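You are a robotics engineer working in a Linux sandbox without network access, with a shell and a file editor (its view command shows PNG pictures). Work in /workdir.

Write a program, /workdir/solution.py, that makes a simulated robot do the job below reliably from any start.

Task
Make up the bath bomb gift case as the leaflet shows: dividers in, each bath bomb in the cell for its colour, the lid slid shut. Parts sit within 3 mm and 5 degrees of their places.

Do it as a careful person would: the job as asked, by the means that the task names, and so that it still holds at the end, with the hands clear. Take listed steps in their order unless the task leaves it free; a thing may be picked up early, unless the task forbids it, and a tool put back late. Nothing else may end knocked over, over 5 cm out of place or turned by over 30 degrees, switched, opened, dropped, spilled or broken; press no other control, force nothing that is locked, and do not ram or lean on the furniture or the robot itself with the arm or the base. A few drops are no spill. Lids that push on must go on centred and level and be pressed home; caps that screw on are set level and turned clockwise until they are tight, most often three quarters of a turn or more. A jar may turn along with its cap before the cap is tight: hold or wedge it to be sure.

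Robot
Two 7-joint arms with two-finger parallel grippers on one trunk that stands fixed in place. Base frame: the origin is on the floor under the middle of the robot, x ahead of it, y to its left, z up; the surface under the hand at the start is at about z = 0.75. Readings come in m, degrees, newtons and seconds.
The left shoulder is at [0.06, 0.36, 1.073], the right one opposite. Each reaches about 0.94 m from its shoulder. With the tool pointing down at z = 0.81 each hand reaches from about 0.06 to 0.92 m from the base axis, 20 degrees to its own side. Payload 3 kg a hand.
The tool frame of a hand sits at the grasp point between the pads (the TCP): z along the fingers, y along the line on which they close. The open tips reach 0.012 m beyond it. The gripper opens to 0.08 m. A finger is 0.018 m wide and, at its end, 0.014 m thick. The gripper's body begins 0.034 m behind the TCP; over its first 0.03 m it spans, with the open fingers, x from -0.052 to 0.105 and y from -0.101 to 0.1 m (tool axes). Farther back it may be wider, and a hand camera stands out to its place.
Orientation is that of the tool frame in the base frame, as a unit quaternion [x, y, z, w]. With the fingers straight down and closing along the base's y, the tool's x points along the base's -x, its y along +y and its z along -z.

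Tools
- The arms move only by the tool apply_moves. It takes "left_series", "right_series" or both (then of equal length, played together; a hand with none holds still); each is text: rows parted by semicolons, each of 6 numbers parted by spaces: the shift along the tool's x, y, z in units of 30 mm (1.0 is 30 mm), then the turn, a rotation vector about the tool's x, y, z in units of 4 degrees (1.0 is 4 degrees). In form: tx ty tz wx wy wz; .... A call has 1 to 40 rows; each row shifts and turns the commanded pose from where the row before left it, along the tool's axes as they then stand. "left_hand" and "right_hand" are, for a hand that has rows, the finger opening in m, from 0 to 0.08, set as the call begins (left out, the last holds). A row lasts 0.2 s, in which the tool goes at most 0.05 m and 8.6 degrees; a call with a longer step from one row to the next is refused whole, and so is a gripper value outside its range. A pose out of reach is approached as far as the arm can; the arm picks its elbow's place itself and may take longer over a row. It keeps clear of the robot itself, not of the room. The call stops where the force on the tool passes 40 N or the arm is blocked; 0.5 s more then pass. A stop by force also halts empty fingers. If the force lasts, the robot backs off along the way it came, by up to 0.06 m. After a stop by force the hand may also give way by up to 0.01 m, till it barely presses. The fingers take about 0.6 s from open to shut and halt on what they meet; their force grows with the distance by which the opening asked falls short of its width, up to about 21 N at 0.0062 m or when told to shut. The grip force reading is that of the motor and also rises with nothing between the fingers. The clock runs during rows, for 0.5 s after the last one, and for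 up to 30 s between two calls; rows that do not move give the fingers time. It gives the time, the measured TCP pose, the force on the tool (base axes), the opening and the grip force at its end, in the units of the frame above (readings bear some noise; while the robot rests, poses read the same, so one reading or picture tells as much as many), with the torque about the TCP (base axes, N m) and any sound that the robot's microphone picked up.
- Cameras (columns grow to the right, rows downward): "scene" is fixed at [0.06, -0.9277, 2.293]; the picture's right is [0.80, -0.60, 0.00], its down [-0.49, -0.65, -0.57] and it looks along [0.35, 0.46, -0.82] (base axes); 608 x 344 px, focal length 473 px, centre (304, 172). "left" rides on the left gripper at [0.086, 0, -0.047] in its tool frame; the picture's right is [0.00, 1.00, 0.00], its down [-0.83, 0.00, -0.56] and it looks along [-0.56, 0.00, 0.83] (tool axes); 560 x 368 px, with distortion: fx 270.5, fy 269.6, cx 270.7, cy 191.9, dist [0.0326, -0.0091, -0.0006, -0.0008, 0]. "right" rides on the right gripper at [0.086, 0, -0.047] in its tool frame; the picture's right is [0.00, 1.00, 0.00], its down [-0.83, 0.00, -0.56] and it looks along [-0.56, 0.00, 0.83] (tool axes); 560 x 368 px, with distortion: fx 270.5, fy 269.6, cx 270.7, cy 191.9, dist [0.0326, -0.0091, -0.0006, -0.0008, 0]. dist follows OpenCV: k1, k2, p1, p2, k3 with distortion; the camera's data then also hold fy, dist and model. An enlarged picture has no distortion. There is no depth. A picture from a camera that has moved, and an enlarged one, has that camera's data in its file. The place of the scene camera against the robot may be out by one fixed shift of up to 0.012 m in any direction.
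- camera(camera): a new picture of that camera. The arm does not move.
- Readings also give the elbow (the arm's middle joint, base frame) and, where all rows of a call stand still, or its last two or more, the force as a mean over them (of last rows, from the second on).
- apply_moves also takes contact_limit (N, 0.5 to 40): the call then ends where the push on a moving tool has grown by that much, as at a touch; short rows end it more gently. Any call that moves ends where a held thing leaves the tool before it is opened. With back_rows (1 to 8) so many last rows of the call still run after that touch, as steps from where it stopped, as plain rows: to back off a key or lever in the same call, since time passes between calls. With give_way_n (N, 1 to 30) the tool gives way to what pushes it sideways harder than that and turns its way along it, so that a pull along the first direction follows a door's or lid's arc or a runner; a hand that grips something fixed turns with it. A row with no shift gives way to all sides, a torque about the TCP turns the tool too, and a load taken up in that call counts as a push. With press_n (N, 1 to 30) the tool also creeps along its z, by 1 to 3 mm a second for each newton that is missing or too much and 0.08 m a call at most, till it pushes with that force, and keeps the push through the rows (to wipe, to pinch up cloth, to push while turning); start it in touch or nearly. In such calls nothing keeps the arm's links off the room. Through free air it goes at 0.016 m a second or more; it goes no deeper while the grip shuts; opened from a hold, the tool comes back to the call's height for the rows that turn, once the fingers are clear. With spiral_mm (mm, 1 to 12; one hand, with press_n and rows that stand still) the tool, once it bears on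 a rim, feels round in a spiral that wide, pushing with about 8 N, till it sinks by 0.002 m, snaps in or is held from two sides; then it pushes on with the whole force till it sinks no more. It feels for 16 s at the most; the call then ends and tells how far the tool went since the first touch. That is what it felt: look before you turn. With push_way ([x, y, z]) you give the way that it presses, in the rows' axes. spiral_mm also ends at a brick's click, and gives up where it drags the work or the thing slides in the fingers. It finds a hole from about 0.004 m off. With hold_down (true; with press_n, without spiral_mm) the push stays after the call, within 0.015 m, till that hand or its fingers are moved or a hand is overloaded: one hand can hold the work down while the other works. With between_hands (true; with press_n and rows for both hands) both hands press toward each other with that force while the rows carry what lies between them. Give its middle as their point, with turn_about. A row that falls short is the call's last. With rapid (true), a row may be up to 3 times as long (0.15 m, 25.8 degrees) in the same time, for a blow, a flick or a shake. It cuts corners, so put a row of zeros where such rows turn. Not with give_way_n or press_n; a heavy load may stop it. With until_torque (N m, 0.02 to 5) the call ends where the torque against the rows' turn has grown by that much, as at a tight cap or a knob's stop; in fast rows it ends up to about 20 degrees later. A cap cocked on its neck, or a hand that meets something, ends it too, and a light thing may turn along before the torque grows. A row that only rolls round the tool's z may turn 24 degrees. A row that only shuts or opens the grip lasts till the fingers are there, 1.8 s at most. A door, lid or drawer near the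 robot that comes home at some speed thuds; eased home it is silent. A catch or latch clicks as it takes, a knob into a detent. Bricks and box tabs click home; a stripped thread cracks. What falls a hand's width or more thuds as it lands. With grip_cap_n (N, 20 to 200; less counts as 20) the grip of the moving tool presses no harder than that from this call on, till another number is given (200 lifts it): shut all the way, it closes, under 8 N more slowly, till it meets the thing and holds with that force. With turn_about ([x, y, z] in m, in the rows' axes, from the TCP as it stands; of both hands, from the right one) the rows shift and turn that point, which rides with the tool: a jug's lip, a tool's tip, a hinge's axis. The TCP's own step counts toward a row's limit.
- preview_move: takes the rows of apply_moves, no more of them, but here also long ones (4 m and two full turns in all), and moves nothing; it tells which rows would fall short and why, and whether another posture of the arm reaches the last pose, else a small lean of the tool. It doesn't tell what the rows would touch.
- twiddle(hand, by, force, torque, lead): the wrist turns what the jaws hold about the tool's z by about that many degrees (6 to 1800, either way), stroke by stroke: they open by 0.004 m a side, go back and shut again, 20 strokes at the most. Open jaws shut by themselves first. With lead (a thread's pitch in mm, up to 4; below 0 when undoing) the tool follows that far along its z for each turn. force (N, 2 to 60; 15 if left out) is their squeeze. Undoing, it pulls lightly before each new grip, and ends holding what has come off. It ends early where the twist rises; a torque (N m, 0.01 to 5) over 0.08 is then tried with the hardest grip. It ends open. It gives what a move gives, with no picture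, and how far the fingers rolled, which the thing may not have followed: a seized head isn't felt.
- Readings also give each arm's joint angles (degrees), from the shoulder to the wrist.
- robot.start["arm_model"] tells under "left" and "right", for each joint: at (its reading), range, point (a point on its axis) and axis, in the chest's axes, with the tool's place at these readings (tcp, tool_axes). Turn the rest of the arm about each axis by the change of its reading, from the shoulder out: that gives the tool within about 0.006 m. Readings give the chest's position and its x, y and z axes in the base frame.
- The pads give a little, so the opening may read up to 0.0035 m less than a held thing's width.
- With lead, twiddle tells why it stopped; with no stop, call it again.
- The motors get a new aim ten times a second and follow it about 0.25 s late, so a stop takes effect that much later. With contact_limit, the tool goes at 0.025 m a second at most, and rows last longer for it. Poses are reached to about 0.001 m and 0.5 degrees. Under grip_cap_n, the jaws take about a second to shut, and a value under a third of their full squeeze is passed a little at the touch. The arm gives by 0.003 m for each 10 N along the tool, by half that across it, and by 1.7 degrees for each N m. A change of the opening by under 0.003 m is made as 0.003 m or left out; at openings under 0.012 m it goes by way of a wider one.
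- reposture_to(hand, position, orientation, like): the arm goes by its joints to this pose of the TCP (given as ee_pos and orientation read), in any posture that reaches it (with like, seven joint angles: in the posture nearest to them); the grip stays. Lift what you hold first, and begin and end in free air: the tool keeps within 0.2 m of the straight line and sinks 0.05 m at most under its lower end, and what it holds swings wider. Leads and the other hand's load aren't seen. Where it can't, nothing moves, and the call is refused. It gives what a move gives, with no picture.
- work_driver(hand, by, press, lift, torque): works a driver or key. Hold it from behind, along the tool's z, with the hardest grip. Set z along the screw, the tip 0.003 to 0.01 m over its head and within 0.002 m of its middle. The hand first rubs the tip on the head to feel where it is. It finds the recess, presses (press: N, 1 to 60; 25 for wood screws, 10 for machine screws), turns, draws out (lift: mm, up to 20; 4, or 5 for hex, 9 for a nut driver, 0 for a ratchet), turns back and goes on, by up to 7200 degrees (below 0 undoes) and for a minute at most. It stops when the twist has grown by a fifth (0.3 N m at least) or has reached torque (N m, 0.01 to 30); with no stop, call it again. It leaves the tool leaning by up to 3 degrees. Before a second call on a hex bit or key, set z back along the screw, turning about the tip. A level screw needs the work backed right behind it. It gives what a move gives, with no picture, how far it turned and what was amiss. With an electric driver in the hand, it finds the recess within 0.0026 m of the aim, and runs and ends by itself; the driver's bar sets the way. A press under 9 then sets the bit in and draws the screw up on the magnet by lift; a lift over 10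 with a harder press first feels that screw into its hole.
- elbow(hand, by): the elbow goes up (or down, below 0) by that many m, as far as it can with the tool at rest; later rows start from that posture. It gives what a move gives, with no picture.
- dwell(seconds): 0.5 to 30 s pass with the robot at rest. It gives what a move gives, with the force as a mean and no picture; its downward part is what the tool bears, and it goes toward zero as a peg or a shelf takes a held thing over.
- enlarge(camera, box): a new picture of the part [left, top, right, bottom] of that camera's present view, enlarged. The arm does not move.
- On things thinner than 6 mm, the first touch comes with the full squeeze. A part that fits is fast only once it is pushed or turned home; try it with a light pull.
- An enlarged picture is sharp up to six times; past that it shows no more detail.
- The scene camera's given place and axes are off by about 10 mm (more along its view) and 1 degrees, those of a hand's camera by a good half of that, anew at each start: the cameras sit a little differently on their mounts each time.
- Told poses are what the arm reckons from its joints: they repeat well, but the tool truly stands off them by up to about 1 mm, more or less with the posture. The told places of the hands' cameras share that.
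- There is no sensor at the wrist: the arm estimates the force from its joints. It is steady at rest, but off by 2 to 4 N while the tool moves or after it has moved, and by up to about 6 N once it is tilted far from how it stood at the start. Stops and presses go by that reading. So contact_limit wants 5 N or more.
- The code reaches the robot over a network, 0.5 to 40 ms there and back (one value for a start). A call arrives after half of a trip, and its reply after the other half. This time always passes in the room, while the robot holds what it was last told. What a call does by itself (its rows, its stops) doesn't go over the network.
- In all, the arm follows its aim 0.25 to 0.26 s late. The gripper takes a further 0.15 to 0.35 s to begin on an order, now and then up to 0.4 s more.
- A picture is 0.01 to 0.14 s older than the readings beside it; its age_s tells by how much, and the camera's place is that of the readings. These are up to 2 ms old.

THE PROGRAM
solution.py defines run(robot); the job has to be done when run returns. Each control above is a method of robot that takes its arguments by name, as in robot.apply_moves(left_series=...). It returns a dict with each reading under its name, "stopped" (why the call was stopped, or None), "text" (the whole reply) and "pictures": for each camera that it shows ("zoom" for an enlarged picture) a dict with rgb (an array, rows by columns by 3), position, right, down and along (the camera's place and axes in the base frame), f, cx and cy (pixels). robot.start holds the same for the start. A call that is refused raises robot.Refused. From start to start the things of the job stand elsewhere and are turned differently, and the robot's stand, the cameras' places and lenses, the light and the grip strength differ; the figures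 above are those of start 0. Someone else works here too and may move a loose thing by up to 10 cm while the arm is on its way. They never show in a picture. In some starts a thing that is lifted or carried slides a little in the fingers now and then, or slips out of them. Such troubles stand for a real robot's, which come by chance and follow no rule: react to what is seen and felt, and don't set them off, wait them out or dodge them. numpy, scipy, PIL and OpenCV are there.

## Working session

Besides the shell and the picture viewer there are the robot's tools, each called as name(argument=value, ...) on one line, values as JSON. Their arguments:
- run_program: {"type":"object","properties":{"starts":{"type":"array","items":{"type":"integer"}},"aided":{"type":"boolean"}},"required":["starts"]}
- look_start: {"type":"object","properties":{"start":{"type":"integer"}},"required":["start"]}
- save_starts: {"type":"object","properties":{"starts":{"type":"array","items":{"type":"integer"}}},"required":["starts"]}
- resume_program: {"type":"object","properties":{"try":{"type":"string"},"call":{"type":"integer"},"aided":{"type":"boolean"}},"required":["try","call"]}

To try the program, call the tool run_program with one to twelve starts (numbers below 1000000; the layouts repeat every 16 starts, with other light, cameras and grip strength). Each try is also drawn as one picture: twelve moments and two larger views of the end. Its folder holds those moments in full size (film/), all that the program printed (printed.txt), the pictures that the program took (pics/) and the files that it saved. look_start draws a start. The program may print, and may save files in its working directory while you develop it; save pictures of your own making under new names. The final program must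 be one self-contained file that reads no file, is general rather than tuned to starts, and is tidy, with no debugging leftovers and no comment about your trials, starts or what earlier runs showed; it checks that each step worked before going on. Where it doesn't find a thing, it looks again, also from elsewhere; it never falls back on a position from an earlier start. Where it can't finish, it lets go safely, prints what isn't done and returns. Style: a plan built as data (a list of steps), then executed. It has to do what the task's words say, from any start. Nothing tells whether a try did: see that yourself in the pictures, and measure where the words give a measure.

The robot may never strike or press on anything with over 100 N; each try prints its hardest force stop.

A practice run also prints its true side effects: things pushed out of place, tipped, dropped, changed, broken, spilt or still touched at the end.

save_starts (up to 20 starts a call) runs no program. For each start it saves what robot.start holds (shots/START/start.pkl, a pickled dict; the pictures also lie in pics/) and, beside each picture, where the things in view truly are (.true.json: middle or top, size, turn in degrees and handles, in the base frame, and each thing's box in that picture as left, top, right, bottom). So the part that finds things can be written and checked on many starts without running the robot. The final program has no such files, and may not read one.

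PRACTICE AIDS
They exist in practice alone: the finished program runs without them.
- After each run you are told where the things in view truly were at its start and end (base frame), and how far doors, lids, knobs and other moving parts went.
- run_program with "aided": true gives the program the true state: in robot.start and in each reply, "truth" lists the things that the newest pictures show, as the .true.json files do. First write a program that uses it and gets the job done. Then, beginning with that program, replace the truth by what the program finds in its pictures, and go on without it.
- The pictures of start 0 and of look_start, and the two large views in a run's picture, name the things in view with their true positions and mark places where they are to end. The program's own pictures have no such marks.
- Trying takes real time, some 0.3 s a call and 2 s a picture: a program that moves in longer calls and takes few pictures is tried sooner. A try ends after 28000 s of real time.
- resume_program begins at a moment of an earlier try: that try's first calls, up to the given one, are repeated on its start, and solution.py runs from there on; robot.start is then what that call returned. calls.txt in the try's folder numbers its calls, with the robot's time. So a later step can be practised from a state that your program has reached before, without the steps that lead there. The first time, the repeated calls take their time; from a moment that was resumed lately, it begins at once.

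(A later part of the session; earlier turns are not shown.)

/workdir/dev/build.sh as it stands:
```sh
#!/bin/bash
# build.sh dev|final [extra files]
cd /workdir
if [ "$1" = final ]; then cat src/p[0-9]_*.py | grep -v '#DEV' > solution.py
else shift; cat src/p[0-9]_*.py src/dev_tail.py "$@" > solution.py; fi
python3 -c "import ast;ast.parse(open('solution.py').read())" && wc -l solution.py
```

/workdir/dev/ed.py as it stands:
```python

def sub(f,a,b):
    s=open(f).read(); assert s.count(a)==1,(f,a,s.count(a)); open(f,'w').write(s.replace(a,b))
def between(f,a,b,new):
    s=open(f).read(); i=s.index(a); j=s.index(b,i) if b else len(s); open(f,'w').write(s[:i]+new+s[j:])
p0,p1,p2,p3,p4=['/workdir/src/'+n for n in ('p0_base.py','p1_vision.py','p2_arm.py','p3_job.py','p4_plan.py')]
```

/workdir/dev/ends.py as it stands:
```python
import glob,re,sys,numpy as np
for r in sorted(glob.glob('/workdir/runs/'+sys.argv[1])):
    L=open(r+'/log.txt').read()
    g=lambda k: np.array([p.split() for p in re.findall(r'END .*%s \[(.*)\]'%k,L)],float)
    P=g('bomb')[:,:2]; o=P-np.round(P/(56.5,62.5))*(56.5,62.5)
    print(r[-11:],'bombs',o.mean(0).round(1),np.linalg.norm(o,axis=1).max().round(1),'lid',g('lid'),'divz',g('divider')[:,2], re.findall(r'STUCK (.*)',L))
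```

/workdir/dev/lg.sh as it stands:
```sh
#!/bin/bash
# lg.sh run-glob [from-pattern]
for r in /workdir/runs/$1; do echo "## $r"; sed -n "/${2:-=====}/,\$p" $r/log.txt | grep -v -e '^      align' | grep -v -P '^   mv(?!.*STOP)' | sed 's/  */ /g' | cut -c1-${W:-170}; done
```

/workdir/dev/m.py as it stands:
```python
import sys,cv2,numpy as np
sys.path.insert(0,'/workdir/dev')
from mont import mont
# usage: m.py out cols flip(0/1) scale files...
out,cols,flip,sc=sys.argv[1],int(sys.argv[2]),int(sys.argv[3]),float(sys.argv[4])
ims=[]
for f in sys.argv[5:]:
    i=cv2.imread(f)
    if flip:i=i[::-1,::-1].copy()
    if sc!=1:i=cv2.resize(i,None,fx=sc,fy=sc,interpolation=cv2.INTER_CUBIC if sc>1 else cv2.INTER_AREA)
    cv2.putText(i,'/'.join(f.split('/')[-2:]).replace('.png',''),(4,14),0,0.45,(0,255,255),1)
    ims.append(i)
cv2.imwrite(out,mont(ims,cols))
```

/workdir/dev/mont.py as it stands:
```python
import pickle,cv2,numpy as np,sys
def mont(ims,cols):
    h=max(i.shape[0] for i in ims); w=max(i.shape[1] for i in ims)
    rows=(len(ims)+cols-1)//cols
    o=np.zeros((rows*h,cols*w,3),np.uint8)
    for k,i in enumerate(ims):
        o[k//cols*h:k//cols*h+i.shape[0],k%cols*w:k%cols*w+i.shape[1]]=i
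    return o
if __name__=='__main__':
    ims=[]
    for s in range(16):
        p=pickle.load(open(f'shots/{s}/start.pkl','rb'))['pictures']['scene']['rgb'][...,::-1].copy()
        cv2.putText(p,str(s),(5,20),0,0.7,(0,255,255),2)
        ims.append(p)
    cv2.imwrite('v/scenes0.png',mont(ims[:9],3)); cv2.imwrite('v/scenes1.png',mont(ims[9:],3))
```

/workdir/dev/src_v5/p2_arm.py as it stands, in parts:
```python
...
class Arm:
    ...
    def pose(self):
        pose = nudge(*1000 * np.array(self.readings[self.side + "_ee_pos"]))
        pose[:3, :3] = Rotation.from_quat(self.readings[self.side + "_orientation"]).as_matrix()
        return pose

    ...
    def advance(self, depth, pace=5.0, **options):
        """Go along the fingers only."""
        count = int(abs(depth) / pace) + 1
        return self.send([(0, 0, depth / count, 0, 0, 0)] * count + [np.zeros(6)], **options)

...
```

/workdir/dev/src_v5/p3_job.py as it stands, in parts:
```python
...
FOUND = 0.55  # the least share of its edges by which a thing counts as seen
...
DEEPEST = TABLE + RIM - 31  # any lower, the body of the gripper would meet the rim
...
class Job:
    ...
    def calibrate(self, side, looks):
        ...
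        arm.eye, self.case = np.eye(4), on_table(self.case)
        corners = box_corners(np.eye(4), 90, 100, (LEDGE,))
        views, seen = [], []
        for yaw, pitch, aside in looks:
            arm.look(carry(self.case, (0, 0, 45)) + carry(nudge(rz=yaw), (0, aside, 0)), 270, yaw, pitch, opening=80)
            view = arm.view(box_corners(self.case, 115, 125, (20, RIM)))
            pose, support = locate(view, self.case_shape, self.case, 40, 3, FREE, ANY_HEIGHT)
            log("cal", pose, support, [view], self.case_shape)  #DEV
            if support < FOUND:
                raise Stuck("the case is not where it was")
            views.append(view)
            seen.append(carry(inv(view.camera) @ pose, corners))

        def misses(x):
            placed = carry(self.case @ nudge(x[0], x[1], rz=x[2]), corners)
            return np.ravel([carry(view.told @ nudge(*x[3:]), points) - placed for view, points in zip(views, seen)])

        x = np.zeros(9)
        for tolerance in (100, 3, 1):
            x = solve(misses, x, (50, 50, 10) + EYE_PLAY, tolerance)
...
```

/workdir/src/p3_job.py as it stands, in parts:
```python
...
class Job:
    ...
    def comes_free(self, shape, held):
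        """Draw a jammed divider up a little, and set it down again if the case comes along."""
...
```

```bash
cd /workdir/runs/032_start71; python3 ../../dev/m.py ../../v/a.png 3 0 1 o007.jpg o008.jpg o009.jpg o014.jpg o015.jpg o016.jpg; python3 -c "
import cv2; print(cv2.imread('/workdir/v/a.png').shape)"
```

```text
(738, 1680, 3)
```

View /workdir/v/a.png

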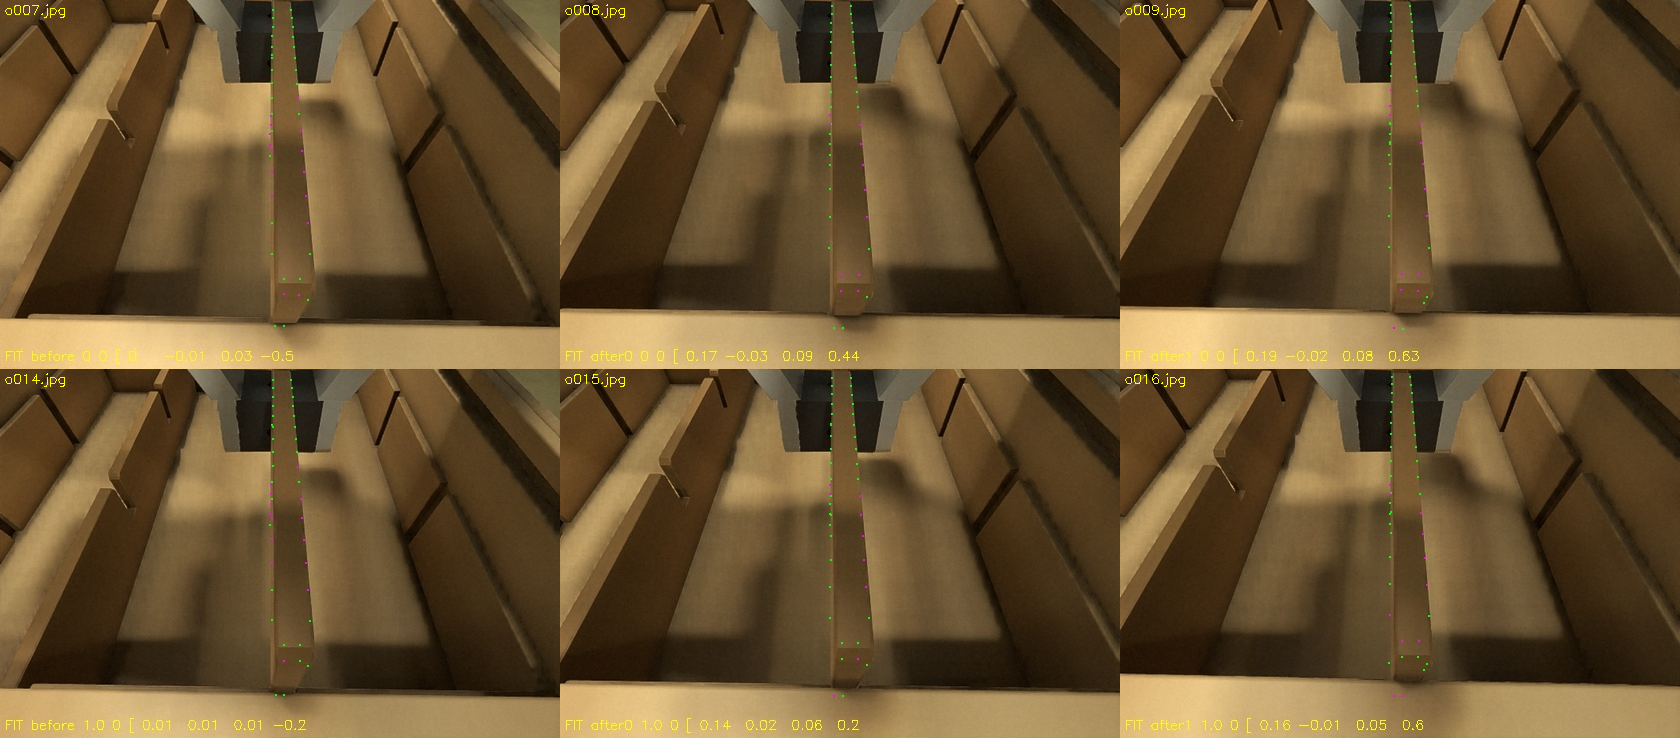

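```bash
cd /workdir; python3 - <<'EOF'
exec(open('/workdir/dev/ed.py').read())
sub(p3,'''        if support < FOUND:
            arm.advance(25, pace=3, contact_limit=12)
        return support >= FOUND
''','''        if support > 0.7:
            return True
        arm.advance(25, pace=3, contact_limit=12)
        return False
''')
EOF
cat > dev/x9.py <<'EOF'
_rel = Arm.release
def _release(self, *a):
    job = _JOB[0]
    if _JOB[1] is not None and self.side == "left" and self.pose[2, 3] < DEEPEST + 3:
        self.advance(-10)
        job.comes_free(*_JOB[1]) and self.advance(35, pace=2, contact_limit=12)
        _JOB[1] = None
    _rel(self, *a)
Arm.release = _release
_JOB = [None, None]
_ins = Job.insert_divider
def _spy(self, shape, held, seat):
    _JOB[:] = self, (shape, held)
    _ins(self, shape, held, seat)
Job.insert_divider = _spy
EOF
python3 dev/resume.py 030_start71 'fit the near long divider' -t dev/x9.py
```

```text
1352 solution.py
call 83
```

resume_program(try="030_start71", call=83, aided=true)

```text
start 71: the program ran to its end; ended at 509 s after 300 calls; force stops 0; side effects: none; picture: runs/035_start71/film.png
truly, at the start (base frame, m): wooden gift case middle [0.724, 0.069, 0.781], turned -75.0 degrees; long divider middle [0.767, 0.352, 0.77], turned -87.0 degrees; short divider middle [0.823, 0.355, 0.77], turned -87.0 degrees; long divider middle [0.739, 0.351, 0.77], turned -87.0 degrees; short divider middle [0.795, 0.354, 0.77], turned -87.0 degrees; pink bath bomb middle [0.579, -0.134, 0.78], turned -90.0 degrees; pink bath bomb middle [0.579, -0.2, 0.78], turned -90.0 degrees; yellow bath bomb middle [0.579, -0.266, 0.78], turned -90.0 degrees; blue bath bomb middle [0.645, -0.134, 0.78], turned -90.0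 degrees; yellow bath bomb middle [0.645, -0.2, 0.78], turned -90.0 degrees; pink bath bomb middle [0.645, -0.266, 0.78], turned -90.0 degrees; blue bath bomb middle [0.711, -0.134, 0.78], turned -90.0 degrees; blue bath bomb middle [0.689, -0.369, 0.772], turned 100.0 degrees; yellow bath bomb middle [0.711, -0.266, 0.78], turned -90.0 degrees; sliding lid middle [0.623, 0.347, 0.782], turned -87.0 degrees; grey kit tray middle [0.683, 0.348, 0.761], turned -87.0 degrees
truly, at the end (base frame, m): wooden gift case middle [0.653, 0.071, 0.781], turned -90.0 degrees; long divider middle [0.625, 0.071, 0.771], turned -90.0 degrees; short divider middle [0.653, 0.102, 0.771], turned 0.0 degrees; long divider middle [0.681, 0.071, 0.771], turned -90.0 degrees; short divider middle [0.653, 0.04, 0.771], turned 0.0 degrees; pink bath bomb middle [0.71, 0.071, 0.777], turned -120.0 degrees; pink bath bomb middle [0.597, 0.134, 0.777], turned -60.0 degrees; yellow bath bomb middle [0.71, 0.01, 0.777], turned -90.0 degrees; blue bath bomb middle [0.653, 0.071, 0.777], turned -50.0 degrees; yellow bath bomb middle [0.653, 0.134, 0.777], turned -90.0 degrees; pink bath bomb middle [0.653, 0.009, 0.777], turned -55.0 degrees; blue bath bomb middle [0.71, 0.134, 0.777], turned -50.0 degrees; blue bath bomb middle [0.597, 0.008, 0.777], turned 100.0 degrees; yellow bath bomb middle [0.596, 0.071, 0.777], turned -91.0 degrees; sliding lid middle [0.653, 0.072, 0.813], turned -90.0 degrees; grey kit tray middle [0.654, 0.348, 0.761], turned -87.0 degrees
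```

```bash
cd /workdir; W=200 dev/lg.sh '035*' 'near long' | grep -e 'comes free' -e STOP -e STUCK -e 'in case' -e offsets -e END -e TRUTH | grep -v 'hand.*bomb'; sed -n '/front edge/,/push the tray/p' runs/035*/log.txt | cut -c1-200
```

```text
 TRUTH in hand long divider [-22.0, -0.0, 2.0] 0
comes free [653.08 72.45 749.89] yaw 0.34 sup 0.94 #007
in case [-1. 0.8] [625.18 72.72 786.6 ] yaw 0.25 sup 0.75 #009
 TRUTH in hand short divider [-13.0, 0.0, 2.0] 0
comes free [652.9 72.71 749.76] yaw 0.37 sup 0.98 #014
in case [-0.7 0.5] [653.23 41.75 787.01] yaw 90.50 sup 0.85 #016
 TRUTH in hand short divider [-14.0, 0.0, 0.0] 0
comes free [653.14 72.97 749.84] yaw 0.36 sup 0.99 #021
in case [-0.6 0.6] [653.17 104.62 786.65] yaw 90.63 sup 0.84 #023
offsets [[0.3, -0.2], [0.7, 0.2], [-0.2, 0.9], [0.0, -0.1], [0.4, -0.1], [0.6, -0.0], [0.2, -0.1], [-0.5, 0.4], [0.2, 0.8]]
 TRUTH in hand sliding lid [1.0, -95.0, 8.0] 0
END wooden gift case [ 0. 0. 31.] -90.0 0
END long divider [-28. 0. 21.] -90.0 0
END short divider [ 0. 31. 21.] 0.0 0
END long divider [28. 0. 21.] -90.0 0
END short divider [ 0. -31. 21.] 0.0 0
END pink bath bomb [57. 0. 27.] -120.0 0
END pink bath bomb [-56. 63. 27.] -60.0 0
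END yellow bath bomb [ 57. -61. 27.] -90.0 0
END blue bath bomb [ 0. 0. 27.] -50.0 0
END yellow bath bomb [ 0. 63. 27.] -90.0 0
END pink bath bomb [ 0. -62. 27.] -55.0 1
END blue bath bomb [57. 63. 27.] -50.0 7
END blue bath bomb [-56. -63. 27.] 100.0 1
END yellow bath bomb [-57. 0. 27.] -91.0 1
END sliding lid [ 0. 1. 63.] -90.0 0
END grey kit tray [ 1. 277. 11.] -87.0 0
front edge 75.4 52.4
   mv r t=489.6 n=19 [ 448.4 -429.2 1082.6] yaw -0.2 F [0.3, 0.9, 1.7] open 79.6 0.0  
   mv l t=493.4 n=4 [652.1 267.4 821.5] yaw 0.2 F [0.4, 1.1, -1.4] open 12.8 39.1  
   mv l t=495.1 n=3 [652.1 267.4 821.4] yaw 0.2 F [0.0, 1.0, 0.4] open 16.7 0.0  
   mv l t=500.1 n=4 [651.8 165.  821.8] yaw 0.3 F [-0.3, 5.0, 0.3] open 17.2 1.7  
   mv l t=501.8 n=4 [652.1 163.4 821.8] yaw 0.3 F [0.5, 1.0, -0.9] open 25.2 0.1  
   mv l t=503.1 n=4 [651.6 164.1 861.8] yaw 0.5 F [0.3, 0.4, 0.1] open 25.2 0.2  
   mv l t=504.8 n=6 [618.1  71.  977.7] yaw 0.1 F [-0.3, -0.8, -0.3] open 80.1 0.0  
see_case [653.32  72.42 750.05] yaw 0.43 sup 0.87  #074
lid shut [ 0.11 -0.62 -0.96  0.11  0.01 -0.  ] [653.42  73.41 802.09] yaw 0.43 sup 0.91  #075
===== push the tray back
```

```bash
cd /workdir; dev/build.sh dev
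```

```text
1318 solution.py
```

run_program(starts=[74,75,76,77,81,82,83,84,85,86,87,88], aided=true)

```text
start 74: the program ran to its end; ended at 594 s after 449 calls; force stops 0; side effects: none; picture: runs/036_start74/film.png
truly, at the start (base frame, m): wooden gift case middle [0.802, -0.096, 0.781], turned -92.0 degrees; long divider middle [0.869, 0.165, 0.77], turned -90.0 degrees; short divider middle [0.925, 0.165, 0.77], turned -90.0 degrees; long divider middle [0.841, 0.165, 0.77], turned -90.0 degrees; short divider middle [0.897, 0.165, 0.77], turned -90.0 degrees; pink bath bomb middle [0.648, -0.281, 0.78], turned -89.0 degrees; pink bath bomb middle [0.649, -0.347, 0.78], turned -89.0 degrees; yellow bath bomb middle [0.651, -0.413, 0.78], turned -89.0 degrees; blue bath bomb middle [0.714, -0.28, 0.78], turned -89.0 degrees; yellow bath bomb middle [0.715, -0.346, 0.78], turned -89.0 degrees; pink bath bomb middle [0.725, -0.493, 0.772], turned -154.0 degrees; blue bath bomb middle [0.78, -0.278, 0.78], turned -89.0 degrees; blue bath bomb middle [0.781, -0.344, 0.78], turned -89.0 degrees; yellow bath bomb middle [0.849, -0.512, 0.772], turned 169.0 degrees; sliding lid middle [0.725, 0.167, 0.782], turned -90.0 degrees; white kit tray middle [0.715, -0.346, 0.759], turned -89.0 degrees
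truly, at the end (base frame, m): wooden gift case middle [0.69, -0.096, 0.781], turned -90.0 degrees; long divider middle [0.661, -0.096, 0.771], turned -90.0 degrees; short divider middle [0.69, -0.065, 0.771], turned 0.0 degrees; long divider middle [0.718, -0.096, 0.771], turned -90.0 degrees; short divider middle [0.689, -0.127, 0.771], turned 0.0 degrees; pink bath bomb middle [0.747, -0.096, 0.777], turned -58.0 degrees; pink bath bomb middle [0.633, -0.034, 0.777], turned -58.0 degrees; yellow bath bomb middle [0.634, -0.097, 0.777], turned -88.0 degrees; blue bath bomb middle [0.69, -0.096, 0.777], turned -118.0 degrees; yellow bath bomb middle [0.69, -0.033, 0.777], turned -88.0 degrees; pink bath bomb middle [0.689, -0.158, 0.777], turned -154.0 degrees; blue bath bomb middle [0.747, -0.034, 0.777], turned -58.0 degrees; blue bath bomb middle [0.633, -0.159, 0.777], turned -89.0 degrees; yellow bath bomb middle [0.746, -0.158, 0.777], turned 169.0 degrees; sliding lid middle [0.69, -0.095, 0.813], turned -90.0 degrees; white kit tray middle [0.716, -0.346, 0.759], turned -89.0 degrees
fit the left short divider: the load slid in the fingers

start 75: the program ran to its end; ended at 488 s after 358 calls; force stops 0; side effects: none; picture: runs/036_start75/film.png
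truly, at the start (base frame, m): wooden gift case middle [0.596, 0.107, 0.781], turned -84.0 degrees; long divider middle [0.669, 0.365, 0.77], turned -90.0 degrees; short divider middle [0.725, 0.365, 0.77], turned -90.0 degrees; long divider middle [0.641, 0.365, 0.77], turned -90.0 degrees; short divider middle [0.697, 0.365, 0.77], turned -90.0 degrees; pink bath bomb middle [0.479, -0.084, 0.78], turned -90.0 degrees; pink bath bomb middle [0.479, -0.15, 0.78], turned -90.0 degrees; yellow bath bomb middle [0.479, -0.216, 0.78], turned -90.0 degrees; blue bath bomb middle [0.545, -0.084, 0.78], turned -90.0 degrees; yellow bath bomb middle [0.545, -0.15, 0.78], turned -90.0 degrees; pink bath bomb middle [0.545, -0.216, 0.78], turned -90.0 degrees; blue bath bomb middle [0.611, -0.084, 0.78], turned -90.0 degrees; blue bath bomb middle [0.611, -0.15, 0.78], turned -90.0 degrees; yellow bath bomb middle [0.639, -0.302, 0.772], turned 48.0 degrees; sliding lid middle [0.525, 0.367, 0.782], turned -90.0 degrees; grey kit tray middle [0.585, 0.365, 0.761], turned -90.0 degrees
truly, at the end (base frame, m): wooden gift case middle [0.596, 0.106, 0.781], turned -84.0 degrees; long divider middle [0.568, 0.103, 0.771], turned -84.0 degrees; short divider middle [0.592, 0.138, 0.771], turned 6.0 degrees; long divider middle [0.624, 0.11, 0.771], turned -84.0 degrees; short divider middle [0.599, 0.075, 0.771], turned 6.0 degrees; pink bath bomb middle [0.652, 0.113, 0.777], turned -114.0 degrees; pink bath bomb middle [0.533, 0.162, 0.777], turned -113.0 degrees; yellow bath bomb middle [0.539, 0.1, 0.777], turned -83.0 degrees; blue bath bomb middle [0.645, 0.175, 0.777], turned -129.0 degrees; yellow bath bomb middle [0.588, 0.168, 0.777], turned -83.0 degrees; pink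 bath bomb middle [0.602, 0.044, 0.777], turned -49.0 degrees; blue bath bomb middle [0.597, 0.107, 0.777], turned -144.0 degrees; blue bath bomb middle [0.547, 0.037, 0.777], turned -84.0 degrees; yellow bath bomb middle [0.66, 0.05, 0.777], turned 55.0 degrees; sliding lid middle [0.595, 0.108, 0.813], turned -84.0 degrees; grey kit tray middle [0.551, 0.365, 0.761], turned -90.0 degrees

start 76: the program ran to its end; ended at 523 s after 381 calls; force stops 0; side effects: none; picture: runs/036_start76/film.png
truly, at the start (base frame, m): wooden gift case middle [0.707, 0.049, 0.781], turned -93.0 degrees; long divider middle [0.769, 0.315, 0.77], turned -90.0 degrees; short divider middle [0.825, 0.315, 0.77], turned -90.0 degrees; long divider middle [0.741, 0.315, 0.77], turned -90.0 degrees; short divider middle [0.797, 0.315, 0.77], turned -90.0 degrees; pink bath bomb middle [0.587, -0.125, 0.78], turned -90.0 degrees; pink bath bomb middle [0.587, -0.191, 0.78], turned -90.0 degrees; yellow bath bomb middle [0.587, -0.257, 0.78], turned -90.0 degrees; blue bath bomb middle [0.653, -0.125, 0.78], turned -90.0 degrees; yellow bath bomb middle [0.718, -0.37, 0.772], turned 145.0 degrees; pink bath bomb middle [0.619, -0.344, 0.772], turned 100.0 degrees; blue bath bomb middle [0.719, -0.125, 0.78], turned -90.0 degrees; blue bath bomb middle [0.719, -0.191, 0.78], turned -90.0 degrees; yellow bath bomb middle [0.719, -0.257, 0.78], turned -90.0 degrees; sliding lid middle [0.625, 0.317, 0.782], turned -90.0 degrees; grey kit tray middle [0.685, 0.315, 0.761], turned -90.0 degrees
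truly, at the end (base frame, m): wooden gift case middle [0.67, 0.048, 0.781], turned -90.0 degrees; long divider middle [0.642, 0.048, 0.771], turned -90.0 degrees; short divider middle [0.67, 0.079, 0.771], turned 0.0 degrees; long divider middle [0.698, 0.048, 0.771], turned -90.0 degrees; short divider middle [0.669, 0.016, 0.771], turned 0.0 degrees; pink bath bomb middle [0.727, 0.048, 0.777], turned -125.0 degrees; pink bath bomb middle [0.614, 0.111, 0.777], turned -121.0 degrees; yellow bath bomb middle [0.614, 0.048, 0.777], turned -91.0 degrees; blue bath bomb middle [0.67, 0.048, 0.777], turned -90.0 degrees; yellow bath bomb middle [0.727, -0.015, 0.777], turned 145.0 degrees; pink bath bomb middle [0.67, -0.014, 0.777], turned 100.0 degrees; blue bath bomb middle [0.727, 0.11, 0.777], turned -60.0 degrees; blue bath bomb middle [0.613, -0.014, 0.777], turned -120.0 degrees; yellow bath bomb middle [0.67, 0.111, 0.777], turned -91.0 degrees; sliding lid middle [0.67, 0.05, 0.813], turned -90.0 degrees; grey kit tray middle [0.651, 0.315, 0.761], turned -90.0 degrees
fit the right short divider: the load slid in the fingers

start 77: the program ran to its end; ended at 479 s after 357 calls; force stops 0; side effects: none; picture: runs/036_start77/film.png
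truly, at the start (base frame, m): wooden gift case middle [0.59, 0.109, 0.781], turned -89.0 degrees; long divider middle [0.665, 0.368, 0.77], turned -89.0 degrees; short divider middle [0.721, 0.369, 0.77], turned -89.0 degrees; long divider middle [0.637, 0.367, 0.77], turned -89.0 degrees; short divider middle [0.693, 0.368, 0.77], turned -89.0 degrees; pink bath bomb middle [0.478, -0.07, 0.78], turned -88.0 degrees; pink bath bomb middle [0.48, -0.136, 0.78], turned -88.0 degrees; yellow bath bomb middle [0.482, -0.202, 0.78], turned -88.0 degrees; blue bath bomb middle [0.544, -0.068, 0.78], turned -88.0 degrees; yellow bath bomb middle [0.511, -0.302, 0.772], turned -73.0 degrees; pink bath bomb middle [0.548, -0.2, 0.78], turned -88.0 degrees; blue bath bomb middle [0.61, -0.066, 0.78], turned -88.0 degrees; blue bath bomb middle [0.612, -0.132, 0.78], turned -88.0 degrees; yellow bath bomb middle [0.608, -0.318, 0.772], turned -43.0 degrees; sliding lid middle [0.521, 0.367, 0.782], turned -89.0 degrees; grey kit tray middle [0.581, 0.366, 0.761], turned -89.0 degrees
truly, at the end (base frame, m): wooden gift case middle [0.59, 0.109, 0.781], turned -89.0 degrees; long divider middle [0.561, 0.109, 0.771], turned -89.0 degrees; short divider middle [0.589, 0.141, 0.771], turned 1.0 degrees; long divider middle [0.618, 0.11, 0.771], turned -89.0 degrees; short divider middle [0.59, 0.078, 0.771], turned 1.0 degrees; pink bath bomb middle [0.646, 0.11, 0.777], turned -61.0 degrees; pink bath bomb middle [0.532, 0.171, 0.777], turned -57.0 degrees; yellow bath bomb middle [0.589, 0.172, 0.777], turned -86.0 degrees; blue bath bomb middle [0.645, 0.173, 0.777], turned -87.0 degrees; yellow bath bomb middle [0.533, 0.108, 0.777], turned -72.0 degrees; pink bath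 bomb middle [0.592, 0.048, 0.777], turned -86.0 degrees; blue bath bomb middle [0.59, 0.109, 0.777], turned -61.0 degrees; blue bath bomb middle [0.535, 0.045, 0.777], turned -86.0 degrees; yellow bath bomb middle [0.647, 0.048, 0.777], turned -42.0 degrees; sliding lid middle [0.59, 0.111, 0.813], turned -89.0 degrees; grey kit tray middle [0.547, 0.366, 0.761], turned -88.0 degrees

start 81: the program ran to its end; ended at 215 s after 166 calls; force stops 0; side effects: none; picture: runs/036_start81/film.png
truly, at the start (base frame, m): wooden gift case middle [0.662, 0.092, 0.781], turned -92.0 degrees; long divider middle [0.716, 0.358, 0.77], turned -93.0 degrees; short divider middle [0.771, 0.355, 0.77], turned -93.0 degrees; long divider middle [0.688, 0.359, 0.77], turned -93.0 degrees; short divider middle [0.743, 0.357, 0.77], turned -93.0 degrees; pink bath bomb middle [0.513, -0.076, 0.78], turned -92.0 degrees; pink bath bomb middle [0.511, -0.142, 0.78], turned -92.0 degrees; yellow bath bomb middle [0.508, -0.208, 0.78], turned -92.0 degrees; blue bath bomb middle [0.579, -0.078, 0.78], turned -92.0 degrees; yellow bath bomb middle [0.576, -0.144, 0.78], turned -92.0 degrees; pink bath bomb middle [0.567, -0.289, 0.772], turned -28.0 degrees; blue bath bomb middle [0.645, -0.081, 0.78], turned -92.0 degrees; blue bath bomb middle [0.642, -0.147, 0.78], turned -92.0 degrees; yellow bath bomb middle [0.64, -0.213, 0.78], turned -92.0 degrees; sliding lid middle [0.572, 0.367, 0.782], turned -93.0 degrees; white kit tray middle [0.576, -0.144, 0.759], turned -92.0 degrees
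truly, at the end (base frame, m): wooden gift case middle [0.638, 0.095, 0.781], turned -89.0 degrees; long divider middle [0.61, 0.095, 0.789], turned -90.0 degrees; short divider middle [0.74, 0.356, 0.77], turned -92.0 degrees; long divider middle [0.666, 0.096, 0.771], turned -89.0 degrees; short divider middle [0.711, 0.357, 0.77], turned -92.0 degrees; pink bath bomb middle [0.513, -0.076, 0.78], turned -92.0 degrees; pink bath bomb middle [0.511, -0.142, 0.78], turned -92.0 degrees; yellow bath bomb middle [0.508, -0.208, 0.78], turned -92.0 degrees; blue bath bomb middle [0.579, -0.078, 0.78], turned -92.0 degrees; yellow bath bomb middle [0.576, -0.144, 0.78], turned -92.0 degrees; pink bath bomb middle [0.567, -0.289, 0.772], turned -28.0 degrees; blue bath bomb middle [0.645, -0.081, 0.78], turned -92.0 degrees; blue bath bomb middle [0.642, -0.147, 0.78], turned -92.0 degrees; yellow bath bomb middle [0.64, -0.213, 0.78], turned -92.0 degrees; sliding lid middle [0.54, 0.366, 0.782], turned -92.0 degrees; grey kit tray middle [0.6, 0.362, 0.761], turned -92.0 degrees
fit the near long divider: the divider is seen neither in its holder nor in its slots
fit the near long divider: the divider is seen neither in its holder nor in its slots
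fit the near long divider: the divider is seen neither in its holder nor in its slots
fit the near long divider: the divider is seen neither in its holder nor in its slots
fit the near long divider: the divider is seen neither in its holder nor in its slots
Not done: fit the near long divider; fit the right short divider; fit the left short divider; put a pink bomb in cell (1, 0); put a pink bomb in cell (-1, 1); put a pink bomb in cell (0, -1); put a blue bomb in cell (0, 0); put a blue bomb in cell (1, 1); put a blue bomb in cell (-1, -1); put a yellow bomb in cell (0, 1); put a yellow bomb in cell (-1, 0); put a yellow bomb in cell (1, -1); check all the cells; slide the lid shut; push the tray back

start 82: the program ran to its end; ended at 472 s after 339 calls; force stops 0; side effects: none; picture: runs/036_start82/film.png
truly, at the start (base frame, m): wooden gift case middle [0.76, 0.016, 0.781], turned -88.0 degrees; long divider middle [0.769, 0.265, 0.77], turned -90.0 degrees; short divider middle [0.825, 0.265, 0.77], turned -90.0 degrees; long divider middle [0.741, 0.265, 0.77], turned -90.0 degrees; short divider middle [0.797, 0.265, 0.77], turned -90.0 degrees; pink bath bomb middle [0.603, -0.179, 0.78], turned -89.0 degrees; pink bath bomb middle [0.605, -0.245, 0.78], turned -89.0 degrees; yellow bath bomb middle [0.606, -0.31, 0.78], turned -89.0 degrees; blue bath bomb middle [0.669, -0.177, 0.78], turned -89.0 degrees; yellow bath bomb middle [0.616, -0.412, 0.772], turned 32.0 degrees; pink bath bomb middle [0.734, -0.409, 0.772], turned -75.0 degrees; blue bath bomb middle [0.735, -0.175, 0.78], turned -89.0 degrees; blue bath bomb middle [0.737, -0.241, 0.78], turned -89.0 degrees; yellow bath bomb middle [0.738, -0.307, 0.78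], turned -89.0 degrees; sliding lid middle [0.625, 0.267, 0.782], turned -90.0 degrees; white kit tray middle [0.671, -0.243, 0.759], turned -89.0 degrees
truly, at the end (base frame, m): wooden gift case middle [0.692, 0.017, 0.781], turned -90.0 degrees; long divider middle [0.664, 0.017, 0.771], turned -90.0 degrees; short divider middle [0.692, 0.048, 0.771], turned 0.0 degrees; long divider middle [0.72, 0.017, 0.771], turned -90.0 degrees; short divider middle [0.692, -0.014, 0.771], turned 0.0 degrees; pink bath bomb middle [0.747, 0.018, 0.777], turned -118.0 degrees; pink bath bomb middle [0.635, 0.08, 0.777], turned -59.0 degrees; yellow bath bomb middle [0.636, 0.017, 0.777], turned -89.0 degrees; blue bath bomb middle [0.692, 0.017, 0.777], turned -89.0 degrees; yellow bath bomb middle [0.748, -0.045, 0.777], turned 31.0 degrees; pink bath bomb middle [0.692, -0.046, 0.777], turned -75.0 degrees; blue bath bomb middle [0.748, 0.08, 0.777], turned -63.0 degrees; blue bath bomb middle [0.635, -0.045, 0.777], turned -63.0 degrees; yellow bath bomb middle [0.691, 0.08, 0.777], turned -89.0 degrees; sliding lid middle [0.692, 0.019, 0.813], turned -90.0 degrees; grey kit tray middle [0.651, 0.265, 0.761], turned -90.0 degrees

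start 83: the program ran to its end; ended at 484 s after 361 calls; force stops 0; side effects: none; picture: runs/036_start83/film.png
truly, at the start (base frame, m): wooden gift case middle [0.7, 0.05, 0.781], turned -90.0 degrees; long divider middle [0.763, 0.339, 0.77], turned -81.0 degrees; short divider middle [0.818, 0.348, 0.77], turned -81.0 degrees; long divider middle [0.735, 0.334, 0.77], turned -81.0 degrees; short divider middle [0.791, 0.343, 0.77], turned -81.0 degrees; pink bath bomb middle [0.562, -0.115, 0.78], turned -95.0 degrees; pink bath bomb middle [0.556, -0.181, 0.78], turned -95.0 degrees; yellow bath bomb middle [0.549, -0.247, 0.78], turned -95.0 degrees; blue bath bomb middle [0.627, -0.121, 0.78], turned -95.0 degrees; yellow bath bomb middle [0.621, -0.187, 0.78], turned -95.0 degrees; pink bath bomb middle [0.618, -0.338, 0.772], turned -9.0 degrees; blue bath bomb middle [0.693, -0.128, 0.78], turned -95.0 degrees; blue bath bomb middle [0.687, -0.193, 0.78], turned -95.0 degrees; yellow bath bomb middle [0.681, -0.259, 0.78], turned -95.0 degrees; sliding lid middle [0.621, 0.318, 0.782], turned -81.0 degrees; white kit tray middle [0.621, -0.187, 0.759], turned -95.0 degrees
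truly, at the end (base frame, m): wooden gift case middle [0.671, 0.051, 0.781], turned -89.0 degrees; long divider middle [0.643, 0.051, 0.771], turned -89.0 degrees; short divider middle [0.671, 0.083, 0.771], turned 1.0 degrees; long divider middle [0.7, 0.052, 0.771], turned -89.0 degrees; short divider middle [0.672, 0.02, 0.771], turned 1.0 degrees; pink bath bomb middle [0.728, 0.052, 0.777], turned -120.0 degrees; pink bath bomb middle [0.614, 0.113, 0.777], turned -120.0 degrees; yellow bath bomb middle [0.73, -0.009, 0.777], turned -94.0 degrees; blue bath bomb middle [0.671, 0.052, 0.777], turned -155.0 degrees; yellow bath bomb middle [0.67, 0.114, 0.777], turned -94.0 degrees; pink bath bomb middle [0.672, -0.012, 0.777], turned -8.0 degrees; blue bath bomb middle [0.726, 0.114, 0.777], turned -119.0 degrees; blue bath bomb middle [0.616, -0.013, 0.777], turned -114.0 degrees; yellow bath bomb middle [0.614, 0.051, 0.777], turned -94.0 degrees; sliding lid middle [0.671, 0.053, 0.813], turned -89.0 degrees; grey kit tray middle [0.647, 0.324, 0.761], turned -80.0 degrees

start 84: the program ran to its end; ended at 516 s after 392 calls; force stops 0; side effects: none; picture: runs/036_start84/film.png
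truly, at the start (base frame, m): wooden gift case middle [0.727, 0.113, 0.781], turned -105.0 degrees; long divider middle [0.776, 0.397, 0.77], turned -91.0 degrees; short divider middle [0.832, 0.396, 0.77], turned -91.0 degrees; long divider middle [0.748, 0.398, 0.77], turned -91.0 degrees; short divider middle [0.804, 0.397, 0.77], turned -91.0 degrees; pink bath bomb middle [0.591, -0.081, 0.78], turned -87.0 degrees; pink bath bomb middle [0.595, -0.146, 0.78], turned -87.0 degrees; yellow bath bomb middle [0.599, -0.212, 0.78], turned -87.0 degrees; blue bath bomb middle [0.657, -0.077, 0.78], turned -87.0 degrees; yellow bath bomb middle [0.629, -0.312, 0.772], turned 105.0 degrees; pink bath bomb middle [0.665, -0.208, 0.78], turned -87.0 degrees; blue bath bomb middle [0.723, -0.073, 0.78], turned -87.0 degrees; blue bath bomb middle [0.727, -0.138, 0.78], turned -87.0 degrees; yellow bath bomb middle [0.748, -0.31, 0.772], turned -159.0 degrees; sliding lid middle [0.632, 0.403, 0.782], turned -91.0 degrees; white kit tray middle [0.661, -0.142, 0.759], turned -87.0 degrees
truly, at the end (base frame, m): wooden gift case middle [0.62, 0.114, 0.781], turned -89.0 degrees; long divider middle [0.592, 0.113, 0.771], turned -89.0 degrees; short divider middle [0.62, 0.145, 0.771], turned 1.0 degrees; long divider middle [0.649, 0.115, 0.771], turned -88.0 degrees; short divider middle [0.621, 0.083, 0.771], turned 1.0 degrees; pink bath bomb middle [0.678, 0.115, 0.777], turned -135.0 degrees; pink bath bomb middle [0.563, 0.176, 0.777], turned -55.0 degrees; yellow bath bomb middle [0.62, 0.177, 0.777], turned -85.0 degrees; blue bath bomb middle [0.62, 0.115, 0.777], turned -85.0 degrees; yellow bath bomb middle [0.564, 0.113, 0.777], turned 107.0 degrees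; pink bath bomb middle [0.622, 0.051, 0.777], turned -85.0 degrees; blue bath bomb middle [0.674, 0.179, 0.777], turned -60.0 degrees; blue bath bomb middle [0.565, 0.051, 0.777], turned -86.0 degrees; yellow bath bomb middle [0.679, 0.054, 0.777], turned -158.0 degrees; sliding lid middle [0.62, 0.115, 0.813], turned -89.0 degrees; grey kit tray middle [0.66, 0.399, 0.761], turned -91.0 degrees

start 85: the program ran to its end; ended at 483 s after 359 calls; force stops 0; side effects: none; picture: runs/036_start85/film.png
truly, at the start (base frame, m): wooden gift case middle [0.724, 0.061, 0.781], turned -90.0 degrees; long divider middle [0.773, 0.333, 0.77], turned -88.0 degrees; short divider middle [0.829, 0.334, 0.77], turned -88.0 degrees; long divider middle [0.745, 0.332, 0.77], turned -88.0 degrees; short divider middle [0.801, 0.333, 0.77], turned -88.0 degrees; pink bath bomb middle [0.593, -0.12, 0.78], turned -94.0 degrees; pink bath bomb middle [0.589, -0.186, 0.78], turned -94.0 degrees; yellow bath bomb middle [0.585, -0.252, 0.78], turned -94.0 degrees; blue bath bomb middle [0.659, -0.124, 0.78], turned -94.0 degrees; yellow bath bomb middle [0.655, -0.19, 0.78], turned -94.0 degrees; pink bath bomb middle [0.715, -0.358, 0.772], turned -122.0 degrees; blue bath bomb middle [0.725, -0.128, 0.78], turned -94.0 degrees; blue bath bomb middle [0.72, -0.194, 0.78], turned -94.0 degrees; yellow bath bomb middle [0.716, -0.26, 0.78], turned -94.0 degrees; sliding lid middle [0.629, 0.331, 0.782], turned -88.0 degrees; white kit tray middle [0.655, -0.19, 0.759], turned -94.0 degrees
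truly, at the end (base frame, m): wooden gift case middle [0.663, 0.06, 0.781], turned -89.0 degrees; long divider middle [0.635, 0.06, 0.771], turned -89.0 degrees; short divider middle [0.663, 0.092, 0.771], turned 1.0 degrees; long divider middle [0.691, 0.061, 0.771], turned -89.0 degrees; short divider middle [0.664, 0.029, 0.771], turned 1.0 degrees; pink bath bomb middle [0.72, 0.061, 0.777], turned -118.0 degrees; pink bath bomb middle [0.605, 0.122, 0.777], turned -118.0 degrees; yellow bath bomb middle [0.607, 0.06, 0.777], turned -92.0 degrees; blue bath bomb middle [0.663, 0.06, 0.777], turned -118.0 degrees; yellow bath bomb middle [0.662, 0.122, 0.777], turned -93.0 degrees; pink bath bomb middle [0.665, -0.002, 0.777], turned -121.0 degrees; blue bath bomb middle [0.719, 0.123, 0.777], turned -117.0 degrees; blue bath bomb middle [0.607, -0.003, 0.777], turned -118.0 degrees; yellow bath bomb middle [0.72, -0.002, 0.777], turned -93.0 degrees; sliding lid middle [0.663, 0.062, 0.813], turned -89.0 degrees; grey kit tray middle [0.654, 0.33, 0.761], turned -88.0 degrees

start 86: the program ran to its end; ended at 463 s after 358 calls; force stops 0; side effects: none; picture: runs/036_start86/film.png
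truly, at the start (base frame, m): wooden gift case middle [0.595, -0.041, 0.781], turned -91.0 degrees; long divider middle [0.676, 0.214, 0.77], turned -89.0 degrees; short divider middle [0.732, 0.215, 0.77], turned -89.0 degrees; long divider middle [0.648, 0.214, 0.77], turned -89.0 degrees; short divider middle [0.704, 0.215, 0.77], turned -89.0 degrees; pink bath bomb middle [0.492, -0.226, 0.78], turned -87.0 degrees; pink bath bomb middle [0.495, -0.292, 0.78], turned -87.0 degrees; yellow bath bomb middle [0.499, -0.358, 0.78], turned -87.0 degrees; blue bath bomb middle [0.558, -0.223, 0.78], turned -87.0 degrees; yellow bath bomb middle [0.574, -0.473, 0.772], turned 66.0 degrees; pink bath bomb middle [0.564, -0.355, 0.78], turned -87.0 degrees; blue bath bomb middle [0.624, -0.22, 0.78], turned -87.0 degrees; blue bath bomb middle [0.627, -0.286, 0.78], turned -87.0 degrees; yellow bath bomb middle [0.63, -0.352, 0.78], turned -87.0 degrees; sliding lid middle [0.532, 0.214, 0.782], turned -89.0 degrees; leaflet middle [0.87, 0.05, 0.883], turned -90.0 degrees
truly, at the end (base frame, m): wooden gift case middle [0.595, -0.042, 0.781], turned -91.0 degrees; long divider middle [0.567, -0.041, 0.771], turned -91.0 degrees; short divider middle [0.595, -0.01, 0.771], turned -1.0 degrees; long divider middle [0.623, -0.042, 0.771], turned -91.0 degrees; short divider middle [0.594, -0.073, 0.771], turned -1.0 degrees; pink bath bomb middle [0.652, -0.043, 0.777], turned -63.0 degrees; pink bath bomb middle [0.539, 0.022, 0.777], turned -58.0 degrees; yellow bath bomb middle [0.539, -0.041, 0.777], turned -88.0 degrees; blue bath bomb middle [0.654, 0.02, 0.777], turned -89.0 degrees; yellow bath bomb middle [0.651, -0.105, 0.777], turned 65.0 degrees;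 pink bath bomb middle [0.595, -0.104, 0.777], turned -88.0 degrees; blue bath bomb middle [0.595, -0.042, 0.777], turned -62.0 degrees; blue bath bomb middle [0.538, -0.103, 0.777], turned -63.0 degrees; yellow bath bomb middle [0.596, 0.021, 0.777], turned -88.0 degrees; sliding lid middle [0.595, -0.04, 0.813], turned -91.0 degrees; white kit tray middle [0.561, -0.29, 0.759], turned -87.0 degrees

start 87: the program ran to its end; ended at 527 s after 391 calls; force stops 0; side effects: none; picture: runs/036_start87/film.png
truly, at the start (base frame, m): wooden gift case middle [0.724, 0.069, 0.781], turned -75.0 degrees; long divider middle [0.767, 0.352, 0.77], turned -87.0 degrees; short divider middle [0.823, 0.355, 0.77], turned -87.0 degrees; long divider middle [0.739, 0.351, 0.77], turned -87.0 degrees; short divider middle [0.795, 0.354, 0.77], turned -87.0 degrees; pink bath bomb middle [0.579, -0.134, 0.78], turned -90.0 degrees; pink bath bomb middle [0.579, -0.2, 0.78], turned -90.0 degrees; yellow bath bomb middle [0.579, -0.266, 0.78], turned -90.0 degrees; blue bath bomb middle [0.645, -0.134, 0.78], turned -90.0 degrees; yellow bath bomb middle [0.645, -0.2, 0.78], turned -90.0 degrees; pink bath bomb middle [0.645, -0.266, 0.78], turned -90.0 degrees; blue bath bomb middle [0.711, -0.134, 0.78], turned -90.0 degrees; blue bath bomb middle [0.689, -0.369, 0.772], turned 100.0 degrees; yellow bath bomb middle [0.711, -0.266, 0.78], turned -90.0 degrees; sliding lid middle [0.623, 0.347, 0.782], turned -87.0 degrees; white kit tray middle [0.645, -0.2, 0.759], turned -90.0 degrees
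truly, at the end (base frame, m): wooden gift case middle [0.655, 0.068, 0.781], turned -90.0 degrees; long divider middle [0.626, 0.068, 0.771], turned -90.0 degrees; short divider middle [0.654, 0.1, 0.771], turned 0.0 degrees; long divider middle [0.683, 0.068, 0.771], turned -90.0 degrees; short divider middle [0.655, 0.037, 0.771], turned 0.0 degrees; pink bath bomb middle [0.712, 0.069, 0.777], turned -121.0 degrees; pink bath bomb middle [0.597, 0.131, 0.777], turned -120.0 degrees; yellow bath bomb middle [0.712, 0.006, 0.777], turned -90.0 degrees; blue bath bomb middle [0.654, 0.069, 0.777], turned -115.0 degrees; yellow bath bomb middle [0.654, 0.131, 0.777], turned -89.0 degrees; pink bath bomb middle [0.655, 0.006, 0.777], turned -60.0 degrees; blue bath bomb middle [0.712, 0.131, 0.777], turned -89.0 degrees; blue bath bomb middle [0.599, 0.006, 0.777], turned 100.0 degrees; yellow bath bomb middle [0.598, 0.069, 0.777], turned -90.0 degrees; sliding lid middle [0.654, 0.07, 0.813], turned -90.0 degrees; grey kit tray middle [0.647, 0.348, 0.761], turned -87.0 degrees
fit the far long divider: the load slid in the fingers

start 88: the program ran to its end; ended at 498 s after 366 calls; force stops 0; side effects: none; picture: runs/036_start88/film.png
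truly, at the start (base frame, m): wooden gift case middle [0.781, 0.014, 0.781], turned -90.0 degrees; long divider middle [0.817, 0.261, 0.77], turned -89.0 degrees; short divider middle [0.873, 0.262, 0.77], turned -89.0 degrees; long divider middle [0.789, 0.261, 0.77], turned -89.0 degrees; short divider middle [0.845, 0.261, 0.77], turned -89.0 degrees; pink bath bomb middle [0.619, -0.164, 0.78], turned -91.0 degrees; pink bath bomb middle [0.618, -0.23, 0.78], turned -91.0 degrees; yellow bath bomb middle [0.618, -0.296, 0.78], turned -91.0 degrees; blue bath bomb middle [0.685, -0.164, 0.78], turned -91.0 degrees; yellow bath bomb middle [0.68, -0.418, 0.772], turned -125.0 degrees; pink bath bomb middle [0.798, -0.415, 0.772], turned 44.0 degrees; blue bath bomb middle [0.751, -0.165, 0.78], turned -91.0 degrees; blue bath bomb middle [0.75, -0.231, 0.78], turned -91.0 degrees; yellow bath bomb middle [0.75, -0.297, 0.78], turned -91.0 degrees; sliding lid middle [0.673, 0.261, 0.782], turned -89.0 degrees; grey kit tray middle [0.733, 0.26, 0.761], turned -89.0 degrees
truly, at the end (base frame, m): wooden gift case middle [0.695, 0.013, 0.781], turned -90.0 degrees; long divider middle [0.667, 0.013, 0.771], turned -90.0 degrees; short divider middle [0.695, 0.045, 0.771], turned 0.0 degrees; long divider middle [0.723, 0.013, 0.771], turned -90.0 degrees; short divider middle [0.695, -0.018, 0.771], turned 0.0 degrees; pink bath bomb middle [0.752, 0.013, 0.777], turned -116.0 degrees; pink bath bomb middle [0.639, 0.075, 0.777], turned -120.0 degrees; yellow bath bomb middle [0.639, 0.013, 0.777], turned -90.0 degrees; blue bath bomb middle [0.695, 0.013, 0.777], turned -90.0 degrees; yellow bath bomb middle [0.753, -0.049, 0.777], turned -125.0 degrees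; pink bath bomb middle [0.695, -0.05, 0.777], turned 45.0 degrees; blue bath bomb middle [0.751, 0.075, 0.777], turned -155.0 degrees; blue bath bomb middle [0.639, -0.05, 0.777], turned -121.0 degrees; yellow bath bomb middle [0.695, 0.075, 0.777], turned -90.0 degrees; sliding lid middle [0.695, 0.015, 0.813], turned -90.0 degrees; grey kit tray middle [0.698, 0.26, 0.761], turned -89.0 degrees
```

```bash
cd /workdir; python3 dev/ends.py '036*'
```

```text
036_start74 bombs [-0.1 -0.1] 1.1 lid [[ 0.  1. 63.]] divz [21. 21. 21. 21.] ['the load slid in the fingers']
036_start75 bombs [-0.1  0.2] 1.5 lid [[-0.8  2.1 63. ]] divz [21. 21. 21. 21.] []
036_start76 bombs [0.2 0.1] 0.7 lid [[ 0.  2. 63.]] divz [21. 21. 21. 21.] ['the load slid in the fingers']
036_start77 bombs [-0.1  0.3] 1.7 lid [[ 0.  2. 63.]] divz [21. 21. 21. 21.] []
036_start81 bombs [-10.2  10. ] 25.2 lid [[-93.3 272.7  32. ]] divz [39. 20. 21. 20.] ['the divider is seen neither in its holder nor in its slots', 'the divider is seen neither in its holder nor in its slots', 'the divider is seen neither in its holder nor in its slots', 'the divider is seen neither in its holder nor in its slots', 'the divider is seen neither in its holder nor in its slots']
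036_start82 bombs [-0.4  0.3] 1.8 lid [[ 0.  2. 63.]] divz [21. 21. 21. 21.] []
036_start83 bombs [0.2 0.3] 2.1 lid [[ 0.  2. 63.]] divz [21. 21. 21. 21.] []
036_start84 bombs [0.6 0.6] 2.1 lid [[ 0.  1. 63.]] divz [21. 21. 21. 21.] []
036_start85 bombs [0.1 0.1] 1.1 lid [[ 0.  2. 63.]] divz [21. 21. 21. 21.] []
036_start86 bombs [0.4 0.3] 1.5 lid [[-0.  2. 63.]] divz [21. 21. 21. 21.] []
036_start87 bombs [-0.2  0.7] 1.6 lid [[-1.  2. 63.]] divz [21. 21. 21. 21.] ['the load slid in the fingers']
036_start88 bombs [ 0.3 -0.2] 1.6 lid [[ 0.  2. 63.]] divz [21. 21. 21. 21.] []
```

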